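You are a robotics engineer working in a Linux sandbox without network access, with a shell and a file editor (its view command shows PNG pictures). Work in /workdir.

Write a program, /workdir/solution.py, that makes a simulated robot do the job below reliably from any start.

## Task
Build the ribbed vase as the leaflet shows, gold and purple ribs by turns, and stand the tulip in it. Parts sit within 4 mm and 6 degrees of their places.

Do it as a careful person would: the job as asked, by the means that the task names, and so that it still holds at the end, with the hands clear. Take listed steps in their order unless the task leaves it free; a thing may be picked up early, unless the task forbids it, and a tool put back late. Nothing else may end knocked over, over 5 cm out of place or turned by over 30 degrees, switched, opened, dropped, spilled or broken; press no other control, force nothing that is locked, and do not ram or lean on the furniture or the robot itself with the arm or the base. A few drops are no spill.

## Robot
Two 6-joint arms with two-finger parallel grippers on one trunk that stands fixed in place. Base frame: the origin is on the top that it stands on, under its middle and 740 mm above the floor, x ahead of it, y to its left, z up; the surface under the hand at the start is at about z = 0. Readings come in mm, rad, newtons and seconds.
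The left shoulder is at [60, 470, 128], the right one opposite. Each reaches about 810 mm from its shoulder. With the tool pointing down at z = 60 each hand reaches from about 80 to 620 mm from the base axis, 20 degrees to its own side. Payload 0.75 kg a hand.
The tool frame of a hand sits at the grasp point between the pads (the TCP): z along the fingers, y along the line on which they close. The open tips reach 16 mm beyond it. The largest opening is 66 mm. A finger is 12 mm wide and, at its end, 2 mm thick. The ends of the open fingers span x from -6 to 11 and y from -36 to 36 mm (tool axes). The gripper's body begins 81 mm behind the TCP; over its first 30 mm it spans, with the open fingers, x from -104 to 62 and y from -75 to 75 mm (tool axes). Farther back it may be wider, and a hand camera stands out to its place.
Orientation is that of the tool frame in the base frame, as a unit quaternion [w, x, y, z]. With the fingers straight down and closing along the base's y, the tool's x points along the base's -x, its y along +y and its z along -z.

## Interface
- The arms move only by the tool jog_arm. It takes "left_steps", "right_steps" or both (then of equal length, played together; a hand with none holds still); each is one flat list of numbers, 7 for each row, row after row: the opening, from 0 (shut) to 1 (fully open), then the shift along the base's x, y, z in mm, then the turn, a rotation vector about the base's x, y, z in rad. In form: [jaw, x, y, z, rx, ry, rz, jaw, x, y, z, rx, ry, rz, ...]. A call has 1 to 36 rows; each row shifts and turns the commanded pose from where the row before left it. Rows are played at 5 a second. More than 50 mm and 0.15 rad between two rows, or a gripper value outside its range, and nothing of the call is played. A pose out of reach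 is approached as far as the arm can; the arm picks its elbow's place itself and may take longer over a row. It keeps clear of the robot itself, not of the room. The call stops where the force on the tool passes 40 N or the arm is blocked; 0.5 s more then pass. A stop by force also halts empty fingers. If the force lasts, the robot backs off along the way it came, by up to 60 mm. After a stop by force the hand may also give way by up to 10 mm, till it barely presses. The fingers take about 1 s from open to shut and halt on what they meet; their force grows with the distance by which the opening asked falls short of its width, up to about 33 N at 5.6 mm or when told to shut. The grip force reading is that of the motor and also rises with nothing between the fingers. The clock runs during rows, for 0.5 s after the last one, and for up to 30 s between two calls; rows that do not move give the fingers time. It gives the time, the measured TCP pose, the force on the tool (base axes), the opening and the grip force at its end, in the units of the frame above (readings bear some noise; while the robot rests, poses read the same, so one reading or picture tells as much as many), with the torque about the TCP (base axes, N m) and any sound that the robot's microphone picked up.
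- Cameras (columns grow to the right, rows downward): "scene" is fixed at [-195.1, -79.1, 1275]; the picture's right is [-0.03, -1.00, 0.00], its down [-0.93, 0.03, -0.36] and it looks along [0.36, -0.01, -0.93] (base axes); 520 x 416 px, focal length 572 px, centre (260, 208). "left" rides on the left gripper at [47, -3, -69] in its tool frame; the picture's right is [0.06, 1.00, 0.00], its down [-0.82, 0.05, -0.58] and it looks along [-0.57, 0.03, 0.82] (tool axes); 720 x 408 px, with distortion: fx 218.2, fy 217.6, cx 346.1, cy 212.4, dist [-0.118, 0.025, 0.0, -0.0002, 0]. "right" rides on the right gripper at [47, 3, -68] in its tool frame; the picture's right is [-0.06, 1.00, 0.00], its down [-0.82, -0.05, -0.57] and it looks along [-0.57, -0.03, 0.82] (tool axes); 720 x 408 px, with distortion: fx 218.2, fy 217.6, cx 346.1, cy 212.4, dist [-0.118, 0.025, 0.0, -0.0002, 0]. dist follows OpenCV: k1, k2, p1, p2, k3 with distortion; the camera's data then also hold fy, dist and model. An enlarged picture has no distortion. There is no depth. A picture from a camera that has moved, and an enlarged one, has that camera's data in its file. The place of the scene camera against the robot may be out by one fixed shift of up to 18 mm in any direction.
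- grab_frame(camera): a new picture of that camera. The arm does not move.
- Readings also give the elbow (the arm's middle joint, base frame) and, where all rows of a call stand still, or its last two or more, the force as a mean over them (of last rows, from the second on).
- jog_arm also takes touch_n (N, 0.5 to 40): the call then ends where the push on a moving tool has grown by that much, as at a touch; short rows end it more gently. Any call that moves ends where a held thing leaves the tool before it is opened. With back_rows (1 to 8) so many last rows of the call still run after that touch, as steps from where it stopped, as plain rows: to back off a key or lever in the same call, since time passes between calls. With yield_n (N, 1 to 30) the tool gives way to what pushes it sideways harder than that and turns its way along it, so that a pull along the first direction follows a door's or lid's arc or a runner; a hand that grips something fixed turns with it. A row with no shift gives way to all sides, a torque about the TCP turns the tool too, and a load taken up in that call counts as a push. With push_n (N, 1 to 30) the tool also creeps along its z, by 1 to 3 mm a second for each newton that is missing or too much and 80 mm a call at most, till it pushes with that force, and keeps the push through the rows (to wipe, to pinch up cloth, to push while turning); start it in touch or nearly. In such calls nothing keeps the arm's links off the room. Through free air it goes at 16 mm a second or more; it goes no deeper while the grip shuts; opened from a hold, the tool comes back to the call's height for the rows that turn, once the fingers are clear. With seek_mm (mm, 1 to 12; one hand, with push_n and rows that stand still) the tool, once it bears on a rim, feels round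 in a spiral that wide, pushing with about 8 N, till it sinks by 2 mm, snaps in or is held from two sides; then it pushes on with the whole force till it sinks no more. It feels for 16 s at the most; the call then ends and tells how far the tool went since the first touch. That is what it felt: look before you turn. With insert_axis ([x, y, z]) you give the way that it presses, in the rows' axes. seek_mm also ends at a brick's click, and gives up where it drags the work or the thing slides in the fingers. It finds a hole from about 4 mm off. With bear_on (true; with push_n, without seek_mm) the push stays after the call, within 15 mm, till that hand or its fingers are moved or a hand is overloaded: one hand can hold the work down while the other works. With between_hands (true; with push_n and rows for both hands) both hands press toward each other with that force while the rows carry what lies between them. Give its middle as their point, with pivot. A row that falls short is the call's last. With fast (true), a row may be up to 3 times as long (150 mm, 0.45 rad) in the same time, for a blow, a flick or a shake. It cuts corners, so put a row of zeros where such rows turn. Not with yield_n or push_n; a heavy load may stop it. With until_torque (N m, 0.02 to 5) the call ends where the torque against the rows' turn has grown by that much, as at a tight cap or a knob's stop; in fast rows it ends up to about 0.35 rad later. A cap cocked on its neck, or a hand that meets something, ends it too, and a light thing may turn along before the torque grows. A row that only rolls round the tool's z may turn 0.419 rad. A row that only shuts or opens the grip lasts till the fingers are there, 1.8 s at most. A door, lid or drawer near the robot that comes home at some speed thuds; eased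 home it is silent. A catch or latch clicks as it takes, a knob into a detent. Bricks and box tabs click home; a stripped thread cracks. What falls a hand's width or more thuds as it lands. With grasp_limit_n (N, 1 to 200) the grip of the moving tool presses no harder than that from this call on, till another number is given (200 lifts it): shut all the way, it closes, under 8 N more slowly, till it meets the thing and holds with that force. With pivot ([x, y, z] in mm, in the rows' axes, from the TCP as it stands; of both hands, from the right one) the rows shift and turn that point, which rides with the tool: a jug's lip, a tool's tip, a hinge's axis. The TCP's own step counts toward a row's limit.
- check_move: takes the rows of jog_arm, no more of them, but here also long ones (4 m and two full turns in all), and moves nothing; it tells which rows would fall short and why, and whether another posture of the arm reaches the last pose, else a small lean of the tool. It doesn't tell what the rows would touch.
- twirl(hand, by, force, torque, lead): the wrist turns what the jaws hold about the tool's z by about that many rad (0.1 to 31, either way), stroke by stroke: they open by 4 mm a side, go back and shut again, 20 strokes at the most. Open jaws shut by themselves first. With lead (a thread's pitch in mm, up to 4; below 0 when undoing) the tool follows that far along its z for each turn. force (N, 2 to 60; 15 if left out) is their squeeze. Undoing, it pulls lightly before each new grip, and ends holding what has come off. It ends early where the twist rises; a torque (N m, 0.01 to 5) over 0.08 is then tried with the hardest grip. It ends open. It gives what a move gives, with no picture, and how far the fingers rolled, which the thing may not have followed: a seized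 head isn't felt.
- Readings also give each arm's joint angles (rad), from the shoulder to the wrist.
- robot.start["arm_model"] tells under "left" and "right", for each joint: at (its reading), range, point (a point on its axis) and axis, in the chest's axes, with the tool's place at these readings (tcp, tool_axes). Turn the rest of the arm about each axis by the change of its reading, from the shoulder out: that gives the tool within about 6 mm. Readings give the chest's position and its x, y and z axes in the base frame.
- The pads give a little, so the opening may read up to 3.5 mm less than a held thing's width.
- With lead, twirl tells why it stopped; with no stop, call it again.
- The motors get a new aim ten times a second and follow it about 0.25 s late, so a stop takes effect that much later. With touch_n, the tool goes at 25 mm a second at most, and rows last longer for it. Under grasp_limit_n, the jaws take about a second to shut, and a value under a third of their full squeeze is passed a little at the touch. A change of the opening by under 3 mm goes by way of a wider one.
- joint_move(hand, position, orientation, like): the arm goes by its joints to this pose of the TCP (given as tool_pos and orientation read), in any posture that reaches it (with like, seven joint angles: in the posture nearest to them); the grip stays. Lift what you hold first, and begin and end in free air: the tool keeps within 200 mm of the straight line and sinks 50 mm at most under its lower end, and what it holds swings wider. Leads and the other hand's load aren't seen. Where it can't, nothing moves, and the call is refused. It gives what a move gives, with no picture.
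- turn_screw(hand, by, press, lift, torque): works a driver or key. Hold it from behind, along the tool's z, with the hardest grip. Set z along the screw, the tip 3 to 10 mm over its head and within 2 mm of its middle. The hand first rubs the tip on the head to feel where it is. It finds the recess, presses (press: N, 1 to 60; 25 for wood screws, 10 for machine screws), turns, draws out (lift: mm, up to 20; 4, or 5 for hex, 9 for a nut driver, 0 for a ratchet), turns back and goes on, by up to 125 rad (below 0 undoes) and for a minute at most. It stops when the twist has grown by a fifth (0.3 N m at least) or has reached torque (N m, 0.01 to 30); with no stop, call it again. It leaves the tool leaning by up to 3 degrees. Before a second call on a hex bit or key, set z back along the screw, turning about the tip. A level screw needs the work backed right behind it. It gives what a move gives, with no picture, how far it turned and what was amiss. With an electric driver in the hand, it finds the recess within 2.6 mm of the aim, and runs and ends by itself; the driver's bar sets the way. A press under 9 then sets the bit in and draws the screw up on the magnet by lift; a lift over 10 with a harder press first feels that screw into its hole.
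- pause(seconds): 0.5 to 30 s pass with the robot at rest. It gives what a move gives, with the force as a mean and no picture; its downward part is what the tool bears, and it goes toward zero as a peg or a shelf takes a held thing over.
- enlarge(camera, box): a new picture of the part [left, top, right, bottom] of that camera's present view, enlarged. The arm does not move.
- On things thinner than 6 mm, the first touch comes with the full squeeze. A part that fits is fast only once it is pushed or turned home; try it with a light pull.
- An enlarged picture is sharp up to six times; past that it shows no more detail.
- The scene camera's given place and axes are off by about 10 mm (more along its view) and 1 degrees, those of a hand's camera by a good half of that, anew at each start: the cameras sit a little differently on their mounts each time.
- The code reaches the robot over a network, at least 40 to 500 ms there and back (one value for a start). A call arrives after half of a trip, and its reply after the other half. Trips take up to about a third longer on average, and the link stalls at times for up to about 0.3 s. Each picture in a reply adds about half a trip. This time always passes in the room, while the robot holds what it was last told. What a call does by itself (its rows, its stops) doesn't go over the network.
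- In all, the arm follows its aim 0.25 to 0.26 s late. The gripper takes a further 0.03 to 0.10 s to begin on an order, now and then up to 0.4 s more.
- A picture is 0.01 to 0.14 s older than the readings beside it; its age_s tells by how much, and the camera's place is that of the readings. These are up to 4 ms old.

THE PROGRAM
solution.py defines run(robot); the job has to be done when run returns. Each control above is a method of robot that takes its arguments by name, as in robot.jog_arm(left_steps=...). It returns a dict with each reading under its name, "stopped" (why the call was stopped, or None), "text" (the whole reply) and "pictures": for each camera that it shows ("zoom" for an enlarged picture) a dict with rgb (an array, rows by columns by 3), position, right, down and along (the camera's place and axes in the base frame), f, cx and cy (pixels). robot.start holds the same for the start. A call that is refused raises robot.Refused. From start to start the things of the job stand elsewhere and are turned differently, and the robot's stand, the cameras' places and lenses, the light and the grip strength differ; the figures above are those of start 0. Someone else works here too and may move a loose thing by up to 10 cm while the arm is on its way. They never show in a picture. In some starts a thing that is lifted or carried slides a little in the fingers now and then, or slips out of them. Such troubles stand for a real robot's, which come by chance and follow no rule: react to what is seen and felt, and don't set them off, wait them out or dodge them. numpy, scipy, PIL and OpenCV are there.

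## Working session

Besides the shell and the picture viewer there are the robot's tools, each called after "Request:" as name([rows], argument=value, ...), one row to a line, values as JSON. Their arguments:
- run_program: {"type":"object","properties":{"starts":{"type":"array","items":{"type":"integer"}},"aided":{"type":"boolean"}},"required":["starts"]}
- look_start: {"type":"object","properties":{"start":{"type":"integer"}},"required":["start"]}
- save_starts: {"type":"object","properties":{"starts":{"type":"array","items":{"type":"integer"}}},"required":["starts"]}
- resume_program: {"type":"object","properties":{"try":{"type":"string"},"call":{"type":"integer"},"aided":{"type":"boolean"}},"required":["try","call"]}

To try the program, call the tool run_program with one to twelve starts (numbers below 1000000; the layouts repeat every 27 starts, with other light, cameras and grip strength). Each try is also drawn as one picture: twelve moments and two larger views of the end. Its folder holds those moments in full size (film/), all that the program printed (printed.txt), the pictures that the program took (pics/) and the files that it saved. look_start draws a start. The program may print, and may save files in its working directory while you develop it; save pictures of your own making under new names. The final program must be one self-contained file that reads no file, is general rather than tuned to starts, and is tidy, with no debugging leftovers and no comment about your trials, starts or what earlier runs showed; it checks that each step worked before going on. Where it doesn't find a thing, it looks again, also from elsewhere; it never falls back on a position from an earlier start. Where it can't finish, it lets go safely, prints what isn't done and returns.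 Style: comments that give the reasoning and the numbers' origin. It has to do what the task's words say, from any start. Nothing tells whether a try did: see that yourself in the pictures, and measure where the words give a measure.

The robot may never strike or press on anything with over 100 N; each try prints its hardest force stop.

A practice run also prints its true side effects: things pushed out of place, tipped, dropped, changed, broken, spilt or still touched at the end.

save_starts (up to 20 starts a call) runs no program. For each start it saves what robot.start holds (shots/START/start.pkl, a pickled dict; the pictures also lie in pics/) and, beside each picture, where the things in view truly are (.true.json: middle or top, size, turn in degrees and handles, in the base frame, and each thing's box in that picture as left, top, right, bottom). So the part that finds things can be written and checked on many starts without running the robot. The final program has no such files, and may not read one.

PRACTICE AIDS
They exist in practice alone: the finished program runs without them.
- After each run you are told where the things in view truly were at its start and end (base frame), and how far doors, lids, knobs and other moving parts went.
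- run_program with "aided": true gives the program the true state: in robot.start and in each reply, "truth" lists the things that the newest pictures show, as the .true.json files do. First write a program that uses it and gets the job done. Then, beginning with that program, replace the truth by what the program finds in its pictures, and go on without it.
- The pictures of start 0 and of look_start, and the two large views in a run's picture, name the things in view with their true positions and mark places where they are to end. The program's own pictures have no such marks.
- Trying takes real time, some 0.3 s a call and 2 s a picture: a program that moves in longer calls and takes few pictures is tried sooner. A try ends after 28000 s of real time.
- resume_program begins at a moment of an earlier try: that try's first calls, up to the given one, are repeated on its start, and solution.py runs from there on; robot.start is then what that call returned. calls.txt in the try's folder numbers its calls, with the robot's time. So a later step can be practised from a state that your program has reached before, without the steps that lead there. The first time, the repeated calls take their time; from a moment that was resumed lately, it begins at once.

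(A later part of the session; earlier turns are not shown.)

```bash
cd /workdir && cat src/a_base.py src/b_arm.py
```

```text
"""Build the ribbed vase and stand the tulip in it."""
import copy
import functools
import itertools
import math
from collections import Counter, namedtuple

import cv2
import numpy as np
from scipy import ndimage as ndi
from scipy.sparse.csgraph import dijkstra
from scipy.spatial import ConvexHull
from scipy.spatial.transform import Rotation

BOARD_Z = 8.0
BOARD_BOX = (-115.0, 165.0, -320.0, 320.0)
PITCH = 20.0
GRID_ORIGIN = np.array([5.0, 0.0])
FOOT_R, FOOT_TOP = 64.0, 30.0
EX, EY, EZ = np.eye(3)
DOWN = np.diag([-1.0, 1.0, -1.0])


class Trouble(Exception):
    """A step that cannot be finished."""


# ---------------------------------------------------------------- geometry

def vec(*parts):
    return np.hstack(parts).astype(float)


def unit(a):
    return a / np.maximum(np.linalg.norm(a, axis=-1, keepdims=True), 1e-12)


def norm(a):
    return float(np.linalg.norm(a))


def turn(w):
    return cv2.Rodrigues(np.asarray(w, float))[0]


def rotvec(R):
    return Rotation.from_matrix(R).as_rotvec()


def about(axis, degrees):
    return turn(axis * math.radians(degrees))


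def heading(degrees):
    return vec(math.cos(math.radians(degrees)), math.sin(math.radians(degrees)), 0)


def wrap(angle, period=2 * math.pi):
    return (angle + period / 2) % period - period / 2


def ramp(value, zero, one):
    return np.clip((value - zero) / (one - zero), 0, 1)


class Pose:
    """A rigid frame: its origin p and its axes, the columns of R."""

    def __init__(self, p=(0, 0, 0), R=np.eye(3)):
        self.p, self.R = np.array(p, float), np.array(R, float)

    def __matmul__(self, other):
        return Pose(self.p + self.R @ other.p, self.R @ other.R)

    def __call__(self, points):
        return np.asarray(points, float) @ self.R.T + self.p

    def inv(self):
        return Pose(-self.R.T @ self.p, self.R.T)

    def shifted(self, *d):
        return Pose(self.p + vec(*d), self.R)

    def nudged(self, step):
        """Shifted by step[:3] and turned about its own origin by step[3:]."""
        return Pose(self.p + step[:3], turn(step[3:]) @ self.R)

    def to(self, other):
        """The step that nudges this frame onto the other."""
        return vec(other.p - self.p, rotvec(other.R @ self.R.T))


# ----------------------------------------------------------------- cameras

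class View:
    """A picture, its lens, and the pose from which it was taken."""

    def __init__(self, pic):
        self.rgb = np.asarray(pic["rgb"])
        self.size = np.array(self.rgb.shape[1::-1])
        self.f = vec(pic["f"], pic.get("fy", pic["f"]))
        # The given centre counts from the pixels' edges, arrays from their middles.
        self.centre = vec(pic["cx"], pic["cy"]) - 0.5
        self.dist = np.zeros(4) if pic.get("dist") is None else np.array(pic["dist"])[:4]
        u, _, vt = np.linalg.svd(np.array([pic["right"], pic["down"], pic["along"]], float).T)
        self.read = Pose(pic["position"], u @ vt)
        self.pose = self.read
        self.tool = None

    def _distort(self, xy):
        k1, k2, p1, p2 = self.dist
        x, y = xy[..., 0], xy[..., 1]
        r2 = x * x + y * y
        gain = 1 + k1 * r2 + k2 * r2 * r2
        return np.stack([x * gain + 2 * p1 * x * y + p2 * (r2 + 2 * x * x),
                         y * gain + 2 * p2 * x * y + p1 * (r2 + 2 * y * y)], -1)

    def pixels(self, points, pose=None):
        c = (pose or self.pose).inv()(points)
        return self._distort(c[..., :2] / np.maximum(c[..., 2:], 1.0)) * self.f + self.centre

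    def sights(self, uv):
        """Unit lines of sight through these pixels, in the camera's own axes."""
        seen = (np.asarray(uv, float) - self.centre) / self.f
        xy = seen.copy()
        for _ in range(12):
            xy += 0.8 * (seen - self._distort(xy))
        return unit(np.concatenate([xy, np.ones_like(xy[..., :1])], -1))

    def rays(self, uv):
        return self.sights(uv) @ self.pose.R.T

    def on_level(self, uv, z):
        rays = self.rays(uv)
        return self.pose.p + rays * ((z - self.pose.p[2]) / np.minimum(rays[..., 2:], -1e-3))

    def shows(self, uv, margin=2):
        return np.all((uv >= margin) & (uv <= self.size - 1 - margin), -1)

    def log_colours(self, blur):
        """Logarithms turn the light's strength and cast into mere offsets."""
        return np.log(cv2.GaussianBlur(self.rgb.astype(np.float32), (0, 0), blur) + 6)


def sample(image, uv):
    """Bilinear values of an image at pixel places of any shape."""
    flat = np.clip(uv.reshape(-1, 2), -1e4, 1e4)[:, ::-1].T
    if image.ndim == 2:
        return ndi.map_coordinates(image, flat, order=1, mode="nearest").reshape(uv.shape[:-1])
    return np.stack([sample(image[..., c], uv) for c in range(image.shape[2])], -1)


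# ------------------------------------------- the camera's place over the mat

def mat_mask(view):
    """The pixels that have the mat's teal, judged against this picture's own teal."""
    g = view.log_colours(1.0)
    green, blue, light = g[..., 1] - g[..., 0], g[..., 2] - g[..., 1], g.mean(2)
    seed = (green > 0.12) & (abs(blue) < 0.3) & (light > 3.1) & (light < 5.0)
    if seed.sum() < 300:
        return np.zeros(seed.shape, bool)
    green0 = np.percentile(green[seed], 65)
    seed &= green > 0.7 * green0
    blue0, light0 = np.median(blue[seed]), np.median(light[seed])
    return ((green > 0.55 * green0) & (abs(blue - blue0) < 0.14)
            & (light > light0 - 0.9) & (light < light0 + 0.6))


def grid_points(view, mat, sigma):
    """Points on the mat's pale lines: pixel places, directions and weights."""
    g = np.log(view.rgb.astype(np.float32).mean(2) + 6)
    gx, gy, xx, xy, yy = (ndi.gaussian_filter(g, sigma, order=o)
                          for o in ((0, 1), (1, 0), (0, 2), (1, 1), (2, 0)))
    spread = np.hypot((xx - yy) / 2, xy)
    across, along = (xx + yy) / 2 - spread, (xx + yy) / 2 + spread
    angle = 0.5 * np.arctan2(-2 * xy, yy - xx)
    nx, ny = np.cos(angle), np.sin(angle)
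    crest = -(gx * nx + gy * ny) / np.minimum(across, -1e-9)
    dx, dy, strength = crest * nx, crest * ny, -across * sigma ** 2
    ok = (ndi.binary_erosion(mat, iterations=int(2 * sigma + 0.5)) & (abs(dx) <= 0.5) & (abs(dy) <= 0.5)
          & (abs(along) < 0.5 * abs(across)) & (strength > 0.006))
    # Grain makes crests too, but only a line's neighbours share its direction.
    w = np.where(ok, strength, 0)
    c2, s2, total = (ndi.gaussian_filter(w * k, 2 * sigma) for k in (np.cos(2 * angle), np.sin(2 * angle), 1))
    smooth = 0.5 * np.arctan2(s2, c2)
    ok &= (np.hypot(c2, s2) > 0.6 * total) & (np.cos(2 * (smooth - angle)) > 0.6)
    rows, cols = np.nonzero(ok)
    best = np.argsort(-strength[ok])[:5000]
    uv = np.stack([cols + dx[ok], rows + dy[ok]], 1)[best]
    tangent = np.stack([-np.sin(smooth[ok]), np.cos(smooth[ok])], 1)[best]
    weight = strength[ok][best]
    return uv, tangent, np.minimum(weight / np.percentile(weight, 70), 1) if len(weight) else weight


def square_to_grid(R, sights, normals, weight):
    """Turn the camera till the lines run along the board's axes, wherever they lie.

    Gives the new axes, which coordinate each point's line fixes, and which points agree."""
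    index = np.arange(len(sights))
    for width in (0.2, 0.15, 0.1, 0.07, 0.05, 0.04, 0.04):
        n = normals @ R.T
        scale = np.sqrt(np.maximum(1 - (sights @ R.T)[:, :2] ** 2, 0.05))
        axis = np.argmin(abs(n[:, :2] / scale), 1)
        miss = (n[:, :2] / scale)[index, axis]
        J = np.cross(n, np.eye(3)[axis]) / scale[index, axis][:, None]
        Jw = J.T * (weight / (1 + (miss / width) ** 2) ** 2)
        R = turn(-np.linalg.solve(Jw @ J + 0.3 * np.eye(3), Jw @ miss)) @ R
    return R, 1 - axis, (abs(miss) < 0.2) & ((sights @ R.T)[:, 2] < -0.25)


def fit_grid(pose, sights, coord, weight, apart, focal):
    """Pull the points onto their nearest lines, on a patch that grows from one spot."""
    index = np.arange(len(sights))
    for width, reach in ((2, 50), (1.5, 60), (1.5, 80), (1, 110), (1, 150), (1, 220),
                         (1, 400), (0.7, 2000), (0.5, 2000), (0.5, 2000)):
        rays = sights @ pose.R.T
        length = (pose.p[2] - BOARD_Z) / np.maximum(-rays[:, 2], 0.05)
        off = wrap(pose.p[coord] + rays[index, coord] * length - GRID_ORIGIN[coord], PITCH)
        slope = np.eye(3)[coord]
        slope[:, 2] = rays[index, coord] / np.maximum(-rays[:, 2], 0.05)
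        per_mm = focal / (length * np.linalg.norm(slope, axis=1))
        miss = off * per_mm
        J = np.hstack([slope, np.cross(rays * length[:, None], slope)]) * per_mm[:, None]
        Jw = J.T * (weight / (1 + (miss / width) ** 2) ** 2 * (PITCH * per_mm > 4) * (apart < reach))
        info = Jw @ J
        pose = pose.nudged(-np.linalg.solve(info + np.diag([1e-2] * 3 + [3e3] * 3), Jw @ miss))
    return float(weight @ (abs(miss) < 0.5) / weight.sum()), pose, info


def misplaced_teal(view, mat, pose, shifts):
    """For each shift of the camera, the share of teal that would lie where no mat can show."""
    rows, cols = np.nonzero(ndi.binary_erosion(mat, iterations=2)[::3, ::3])
    step = max(1, len(rows) // 2500)
    rays = view.sights(3.0 * np.stack([cols, rows], 1)[::step]) @ pose.R.T
    rays = rays[rays[:, 2] < -0.15]
    eye = (pose.p + shifts)[:, None]
    low, high = (eye[..., :2] + rays[:, :2] * ((z - eye[..., 2:]) / rays[:, 2:]) for z in (BOARD_Z, FOOT_TOP))
    x, y = low[..., 0], low[..., 1]
    x0, x1, y0, y1 = BOARD_BOX
    wrong = (x < x0 - 2) | (x > x1 + 2) | (y < y0 - 2) | (y > y1 + 2)
    wrong |= (abs(x + 30) < 17) & (abs(abs(y) - 190) < 66)
    wrong |= ((abs(x - 100) < 18) & (abs(y - 150) < 18)) | ((abs(x - 100) < 15) & (abs(y + 140) < 15))
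    wrong |= np.minimum(np.hypot(x, y), np.linalg.norm(high, axis=-1)) < FOOT_R - 2
    return wrong.mean(1)


def locate_camera(view, guess, cells):
    """The camera's true pose over the mat and that pose's covariance, or None.

    The grid gives the pose but for whole squares; `cells` is how many squares the guess
    may be out, which the outlines of the mat and of the things on it then settle."""
    mat = mat_mask(view)
    height = guess.p[2] - BOARD_Z
    sigma = float(np.clip(0.4 * view.f[0] / max(height, 50), 1, 3))
    uv, tangent, weight = grid_points(view, mat, sigma)
    if len(uv) < 150:
        return None
    sights = view.sights(uv)
    R, coord, keep = square_to_grid(guess.R, sights, unit(np.cross(sights, view.sights(uv + tangent))), weight)
    if min((keep & (coord == 0)).sum(), (keep & (coord == 1)).sum()) < 50:
        return None
    sights, coord, weight = sights[keep], coord[keep], weight[keep]
    rays = sights @ R.T
    flat = rays[:, :2] / -rays[:, 2:]
    own = flat[np.arange(len(flat)), coord]
    spots = flat[::max(1, len(flat) // 40)]
    near = np.exp(-((spots[:, None] - flat) ** 2).sum(2) * (height / 70) ** 2) * weight * rays[:, 2] ** 2
    order = np.argsort(-np.minimum(near[:, coord == 0].sum(1), near[:, coord == 1].sum(1)))
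    best = (0.0, None, None)
    for spot in order[:25:5]:
        # Round one spot, the lines' spacing gives the height and their phase the place.
        heights = height + np.arange(-30.0, 31.0)
        waves = np.exp(2j * np.pi / PITCH * np.outer(heights, own)) * near[spot]
        sums = np.stack([waves[:, coord == k].sum(1) for k in (0, 1)], 1)
        k = np.argmax(abs(sums).sum(1))
        xy = guess.p[:2] + wrap(GRID_ORIGIN - np.angle(sums[k]) * PITCH / (2 * np.pi) - guess.p[:2], PITCH)
        apart = np.linalg.norm(flat - spots[spot], axis=1) * height
        fit = fit_grid(Pose(vec(xy, heights[k] + BOARD_Z), R), sights, coord, weight, apart, view.f[0] / sigma)
        best = max(best, fit, key=lambda f: f[0])
        if best[0] > 0.85:
            break
    share, pose, info = best
    if share < 0.75:
        return None
    pose = pose.shifted(np.round((guess.p - pose.p)[:2] / PITCH) * PITCH, 0)
    if cells:
        span = range(-cells, cells + 1)
        shifts = PITCH * np.array([(i, j, 0) for i in span for j in span])
        wrong = misplaced_teal(view, mat, pose, shifts)
        first, second = np.argsort(wrong)[:2]
        if wrong[second] - wrong[first] < 0.008:
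            return None
        pose = pose.shifted(shifts[first])
    # Neighbouring points share their errors, so each counts as good to 0.6 px only.
    return pose, 0.36 * np.linalg.inv(info + 1e-6 * np.eye(6))


# -------------------------------------------------------------------- arms

# Two straight edges of an open finger's outline, as the hand camera sees it (tool axes,
# mirrored in y for the other finger): the finger's back, then the far edge of its pad.
FINGER_EDGES = np.array([[[8.2, 37.0, 14.5], [1.6, 63.0, -12.0]],
                         [[-5.1, 34.3, 5.5], [-18.1, 37.9, -30.0]]])
MAX_GAP = 66.0


def finger_edge_points(views, mount):
    """Lines of sight to points on the fingers' edges, each with its edge's two ends."""
    # The fingers are dark in every picture, while what lies behind them is bright in some.
    image = np.log(cv2.GaussianBlur(np.max([v.rgb.max(2) for v in views], 0).astype(np.float32), (0, 0), 0.8) + 10)
    view = views[0]
    ends = np.repeat(np.concatenate([FINGER_EDGES, FINGER_EDGES * [1, -1, 1]]), 12, 0)
    points = ends[:, 0] + np.tile(np.linspace(0, 1, 12), 4)[:, None] * (ends[:, 1] - ends[:, 0])
    outward = unit(np.diff(view.pixels(ends, mount), axis=1)[:, 0])[:, ::-1] * [1, -1]
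    outward *= np.repeat([1, -1, -1, 1], 12)[:, None]
    span = np.arange(-12.0, 12.1, 1.0)
    shifts = np.array(list(itertools.product(span, span, span[::2])))
    uv = view.pixels(points - shifts[:, None], mount)
    contrast = np.minimum(sample(image, uv + 2.5 * outward) - sample(image, uv - 2.5 * outward), 1.0)
    k = np.argmax(contrast.mean(1))
    steps = np.arange(-3.5, 3.6, 0.25)
    rise = np.maximum(np.diff(np.exp(sample(image, uv[k][:, None] + steps[:, None] * outward[:, None])), axis=1), 0) ** 2
    found = uv[k] + (rise @ (steps[1:] - 0.125) / (rise.sum(1) + 1e-9))[:, None] * outward
    good = contrast[k] > 0.35
    return (view.sights(found[good]), ends[good]) if good.mean() > 0.7 else None


class Arm:
    """One arm: its kinematics, the errors of its readings, and its motion.

    "Read" poses are those of the robot's readings, in the base frame. All others are true
    poses in the board's frame."""

    # The error model and how far each part may be out: the base's place and turn on the
    # board, five joints' zero points, their bending under the hand's weight, the camera's seat.
    SPREAD = vec([300, 300, 1.5, 0.1], [0.015, 0.015, 0.05, 0.05, 0.05], [0.002, 0.003, 0.008, 0.008, 0.008],
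                 [5, 5, 5], [0.008] * 3)

    # The motors' stiffness in N m per rad, from how the readings of force and pose go together.
    SERVO = vec(43, 125, 135, 10.4, 37, 30)
    # In rad: half of the dead band that friction gives each joint, and its sag for each unit of _weight.
    BAND = vec(0.004, 0.015, 0.008, 0.005, 0.005, 0.002)
< truncated lines 343-355 >
... np.sort([self._joints(r) for r in np.array(model["range"]).T], 0)
        # A nearly straight elbow or wrist makes small moves of the tool into wild ones of the joints.
        self.limits[0, [2, 4]] = 0.3
        self.jaw = 1.0
        self.last_fix = self.teal = None
        self.errors = np.zeros(len(self.SPREAD))
        self.fixes, self.trail, self.finger_points = [], [], None
        self.mounts = [self.read_pose().inv() @ View(link.state["pictures"][side]).read]
        self.read_mount = self.mounts[0]
        # At the start the arm has sunk to about three quarters of its sag.
        self.command = self.joints() + 0.75 * self._sag(self.joints())
        self.bias = np.zeros(6)

    # ---- readings

    def reading(self, name):
        return self.link.state[self.side + "_" + name]

    def read_pose(self):
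        w, x, y, z = self.reading("orientation")
        return Pose(self.reading("tool_pos"), Rotation.from_quat([x, y, z, w]).as_matrix())

    def _joints(self, r):
        return vec(self.sign * r[0], r[1] + self.crank, r[3] - self.crank, self.sign * r[4], r[5], self.sign * r[6])

    def joints(self, read=None):
        """The joint angles; the pose is read more finely than they are."""
        coarse = self._joints(self.reading("joint angles"))
        fine = self.inverse(read or self.read_pose())
        return coarse if fine is None or abs(fine - coarse).max() > 0.02 else fine

    def pose(self, q=None):
        """The tool's true pose; near the last fix on the grid, that fix mends what the model missed."""
        q = self.joints() if q is None else q
        pose = self.true_pose(q)
        if self.last_fix is not None:
            there, mend = self.last_fix
            pose = pose @ Pose().nudged(mend * math.exp(-(self.travel(q, there) / 200) ** 2))
        return pose

    def gap(self):
        return self.reading("finger_gap")

    # ---- kinematics

    def chain(self, q):
        """The tool's read pose, and a point on each joint's axis with that axis."""
        base = turn(EZ * q[0])
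        fore = base @ turn(EY * (q[1] + q[2]))
        rolled = fore @ turn(EZ * q[3])
        R = rolled @ turn(EY * q[4]) @ turn(EZ * q[5])
        elbow = self.shoulder + base @ vec(math.sin(q[1]), 0, math.cos(q[1])) * self.lengths[0]
        wrist = elbow + fore[:, 2] * self.lengths[1]
        return (Pose(wrist + R[:, 2] * self.lengths[2], R),
                np.array([self.shoulder, self.shoulder, elbow, wrist, wrist, wrist]),
                np.array([EZ, base[:, 1], base[:, 1], fore[:, 2], rolled[:, 1], R[:, 2]]))

    def inverse(self, read):
        """Joint angles for a read pose, with the elbow up and the wrist bent as at the start; or None."""
        l1, l2, l3 = self.lengths
        w = read.p - l3 * read.R[:, 2] - self.shoulder
        cos_bend = (w @ w - l1 * l1 - l2 * l2) / (2 * l1 * l2)
        if abs(cos_bend) >= 1:
            return None
        swing, bend = math.atan2(w[1], w[0]), math.acos(cos_bend)
        lean = math.atan2(norm(w[:2]), w[2]) - math.atan2(l2 * math.sin(bend), l1 + l2 * cos_bend)
        M = (turn(EZ * swing) @ turn(EY * (lean + bend))).T @ read.R
        roll, pitch = math.atan2(M[1, 2], M[0, 2]), math.acos(min(max(M[2, 2], -1), 1))
        return np.array([swing, lean, bend, roll, pitch, math.atan2(M[2, 1], -M[2, 0])])

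    def _weight(self, q):
        """The pull of the hand's weight on each joint, as a lever in units of 100 mm."""
        tool, points, axes = self.chain(q)
        lever = tool((-15, 0, -110)) - points
        return (axes[:, 1] * lever[:, 0] - axes[:, 0] * lever[:, 1]) / 100

    def joint_errors(self, q, errors):
        return vec(0, errors[4:9] + errors[9:14] * self._weight(q)[1:])

    def base(self, errors=None):
        errors = self.errors if errors is None else errors
        return Pose(errors[:3], turn(EZ * errors[3]))

    def mount(self, errors=None):
        return self.read_mount.nudged((self.errors if errors is None else errors)[14:])

    def true_pose(self, q, errors=None):
        errors = self.errors if errors is None else errors
        return self.base(errors) @ self.chain(q + self.joint_errors(q, errors))[0]

    def solve(self, pose, margin=0.1):
        """The joint readings at which the tool truly has this pose; None if out of reach."""
        q = self.inverse(self.base().inv() @ pose)
        if q is None:
            return None
        q = q - self.joint_errors(q, self.errors)
        return q if np.all((q > self.limits[0] + margin) & (q < self.limits[1] - margin)) else None

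    def awkwardness(self, q):
        """Straight elbows and wrists move the tool less finely; near a stop there is no travel left for corrections.

        An elbow bent by under 0.55 rad has less than 15 mm of reach to spare."""
        slack = np.minimum(q - self.limits[0], self.limits[1] - q)
        return (5 * max(0, 0.7 - q[2]) + 40 * max(0, 0.55 - q[2]) + 4 * max(0, 0.7 - q[4]) + 0.4 * abs(q[3])
                + 2 * max(0, abs(q[5]) - 2.6) + 100 * np.maximum(0, 0.14 - slack).sum())

    # ---- calibration

    def learn(self, q, camera, covariance):
        """Refit the error model with one more true pose of the camera."""
        # The model itself holds to about 0.2 mm and 0.03 degrees.
        root = np.linalg.cholesky(np.linalg.inv(covariance + np.diag([0.2 ** 2] * 3 + [0.0005 ** 2] * 3))).T
        # The first fix tells where the mat lies. Once the model is good to 2 mm, a wider miss
        # means that the mat has slid, as it can under a push, and the older fixes slide along.
        slide = np.linalg.lstsq(root[:, :2], root @ (self.true_pose(q) @ self.mount()).to(camera), rcond=None)[0]
        slide *= ramp(norm(slide), 2, 3) * (len(self.fixes) > 8) if self.fixes else 1
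        self.errors[:2] += slide
        self.fixes = [(a, b, old.shifted(slide, 0), c) for a, b, old, c in self.fixes] + [(q, self._weight(q), camera, root)]
        self.refit()

    def refit(self):
        for _ in range(3):
            e = self.errors
            H, g = np.diag(self.SPREAD ** -2), -e * self.SPREAD ** -2
            base, mount = self.base(), self.mount()
            for q, weight, camera, root in self.fixes:
                tool, points, axes = self.chain(q + vec(0, e[4:9] + e[9:14] * weight[1:]))
                tool, points, axes = base @ tool, base(points), axes @ base.R.T
                seen = tool @ mount
                by_joint = np.hstack([np.cross(axes, seen.p - points), axes])[1:].T
                J = root @ np.column_stack([np.eye(6)[:, :3], vec(np.cross(EZ, seen.p - base.p), EZ), by_joint,
                                            by_joint * weight[1:], np.kron(np.eye(2), tool.R)])
                miss = root @ seen.to(camera)
                trust = 1 / math.sqrt(1 + miss @ miss / 12)
                H, g = H + trust * J.T @ J, g + trust * J.T @ miss
            if self.finger_points is not None:
                miss = self._finger_miss(e)
                J = np.stack([(self._finger_miss(e + 1e-4 * d) - miss) / 1e-4 for d in np.eye(len(e))[14:]], 1)
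                Jw = J.T / (1 + (miss / 0.4) ** 2)
                H[14:, 14:] += Jw @ J
                g[14:] -= Jw @ miss
            self.errors = e + np.linalg.solve(H, g)

    def _finger_miss(self, errors):
        """How far the finger edges' points lie off the model; a whole edge is good to about 1 px."""
        sights, ends = self.finger_points
        mount = self.mount(errors)
        normal = unit(np.cross(ends[:, 0] - mount.p, ends[:, 1] - mount.p))
        return (sights @ mount.R.T * normal).sum(1) * 70

    def look(self, box=None, cells=0):
        """Take a picture. Its pose comes from the mat's grid if that shows, else from the model."""
        if box is None:
            view = View(self.link.call("grab_frame", camera=self.side)["pictures"][self.side])
        else:
            view = View(self.link.call("enlarge", camera=self.side, box=box)["pictures"]["zoom"])
        return self.place_view(view, cells)

    def place_view(self, view, cells=0):
        if not self.finger_points and len(self.mounts) < 8:
            self.mounts.append(self.read_pose().inv() @ view.read)
            self.read_mount = self.mounts[0].nudged(np.mean([self.mounts[0].to(m) for m in self.mounts], 0))
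        q = self.joints(view.read @ self.read_mount.inv())
        guess = self.true_pose(q) @ self.mount()
        fix = locate_camera(view, guess, cells)
        view.fixed = fix is not None and (cells > 0 or norm(fix[0].p - guess.p) < 7)
        if view.fixed:
            self.learn(q, *fix)
            # Where the grid says little, as along the line of sight, the model fills in.
            guess, loose = self.true_pose(q) @ self.mount(), np.diag([0.5 ** 2] * 3 + [0.002 ** 2] * 3)
            seen = guess.nudged(loose @ np.linalg.solve(loose + fix[1], guess.to(fix[0])))
            self.last_fix = q, Pose().to(self.true_pose(q).inv() @ seen @ self.mount().inv())
        view.tool, view.teal = self.pose(q), self.teal
        view.pose = view.tool @ self.mount()
        return view

    # ---- motion

    def _sag(self, q):
        """How far the command must lie above the joints to carry the arm's weight."""
        return self.SAG * self._weight(q)

    def anchor(self):
        """Find the command again after a stop has changed it: the motors' torques tell the lag."""
        q = self.joints()
        _, points, axes = self.chain(q)
        lever = (points[3] - points) / 1000
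        torques = -(axes * (self.reading("torque") + np.cross(lever, self.reading("wrist_force")))).sum(1)
        self.command = q + self._sag(q) + torques / self.SERVO
        self.bias = np.zeros(6)

    def rows_along(self, path):
        """A row for each set of joint angles, led by what each joint's friction takes.

        The last rows let the arm come to rest and then take the lead off, or it would creep on."""
        q, commands = self.joints(), []
        for ahead in path:
            # A joint with little way to go is led by less than it needs to slide. It creeps
            # then, which is slow, but hardly feels the noise of the motors' aims.
            way = (ahead - q) * min(len(path), 4)
            lead = self.BAND * (0.65 * np.tanh(way / 0.0015) + 0.3 * np.tanh(way / 0.008))
            commands.append(ahead + self._sag(ahead) + self.bias + lead)
            q = ahead
        commands += [commands[-1]] * 3 + [commands[-1] - lead]
        poses = [self.chain(c)[0] for c in [self.command] + commands]
        self.command = commands[-1]
        return [vec(self.jaw, a.to(b)) for a, b in zip(poses, poses[1:])]

    def follow(self, path, free=True):
        return self.link.follow({self: path}, free)

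    def set_jaw(self, gap, **options):
        self.jaw = float(np.clip(gap / MAX_GAP, 0, 1))
        self.link.call("jog_arm", **{self.side + "_steps": [self.jaw, 0, 0, 0, 0, 0, 0] * 2}, **options)

    def sweep(self, corners, speed=32.0):
        """Joint angles, row by row, through these corners; slow at the end, still at each corner."""
        q, path = self.joints(), []
        for corner in corners:
            count = math.ceil(max(self.travel(q, corner) / speed, abs(corner - q)[1:].sum() / 0.2, 1))
            probe = [self.chain(q + t * (corner - q))[0] for t in np.linspace(0, 1, count + 1)]
            count = math.ceil(count * max(1, *(norm(a.to(b)[3:]) / 0.1 for a, b in zip(probe, probe[1:]))))
            steps = np.cumsum(vec(0.4, np.ones(count), 0.5, 0.2))
            path += [q + t * (corner - q) for t in steps / steps[-1]]
            q = corner
        return path

    @staticmethod
    def travel(q0, q1):
        """About how far the hand moves between two postures, from each joint's lever in mm."""
        return np.linalg.norm((q1 - q0) * vec(520, 480, 400, 260, 260, 110), axis=-1)

    def toward(self, q, goal, point=np.zeros(3)):
        """Joint angles near q for a tool pose, of which this point (tool axes) matters most."""
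        for _ in range(4):
            tool, points, axes = self.chain(q + self.joint_errors(q, self.errors))
            base, here = self.base(), self.pose(q)
            J = np.hstack([np.cross(axes, tool(point) - points) @ base.R.T, 60 * axes @ base.R.T]).T
            miss = vec(goal(point) - here(point), 60 * here.to(goal)[3:])
            q = q + np.linalg.solve(J.T @ J + 10 * np.eye(6), J.T @ miss)
        return q

    def glide(self, goal, speed=10.0, free=True):
        """Take the tool straight to a pose near by; speed is in mm a row."""
        q, here = self.joints(), self.pose()
        step = here.to(goal)
        count = max(1, math.ceil(max(norm(step[:3]), 200 * norm(step[3:])) / speed))
        shares = np.cumsum(vec(np.ones(count), [0.4] * (speed > 4 and count > 1)))
        path = []
        for share in shares / shares[-1]:
            q = self.toward(q, here.nudged(share * step))
            path.append(q)
        return self.follow(path, free)

    def settle(self, goal, point=np.zeros(3), within=0.5, tries=5):
        """Bring a point of the tool to its place in that pose; gives what is still missing."""
        for _ in range(tries):
            if norm((goal(point) - self.pose()(point)) * [1, 1, 0.4]) < within:
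                break
            self.glide(goal, 4)
        return goal(point) - self.pose()(point)


class Link:
    """The robot, with its newest readings."""

    def __init__(self, robot):
        self.robot = robot
        self.state = dict(robot.start)

    def call(self, name, **arguments):
        try:
            reply = getattr(self.robot, name)(**arguments)
        except self.robot.Refused as refusal:
            raise Trouble(f"{name} was refused: {refusal}") from refusal
        self.state.update(reply)
        return reply

    def follow(self, paths, free=True):
        """Move arms along their joint paths together; gives why they were cut short, or None.

        `free` says that they touch nothing, so that what they miss tells of their friction."""
        rows = {arm: arm.rows_along(path) for arm, path in paths.items()}
        count = max(map(len, rows.values()))
        rows = {arm: r + [vec(arm.jaw, np.zeros(6))] * (count - len(r)) for arm, r in rows.items()}
        # Long moves are split so that the last call has the rows that matter.
        for end in range(count % 36 or 36, count + 1, 36):
            reply = self.call("jog_arm", **{arm.side + "_steps": np.ravel(r[max(end - 36, 0):end]).tolist()
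                                            for arm, r in rows.items()})
            stopped = reply["stopped"] or ("out of reach" if "out of reach" in reply["text"] else None)
            if stopped:
                for arm in paths:
                    arm.anchor()
                return stopped
        if free:
            for arm, path in paths.items():
                arm.bias += 0.45 * np.clip(path[-1] - arm.joints(), -0.01, 0.01)
        return None
```

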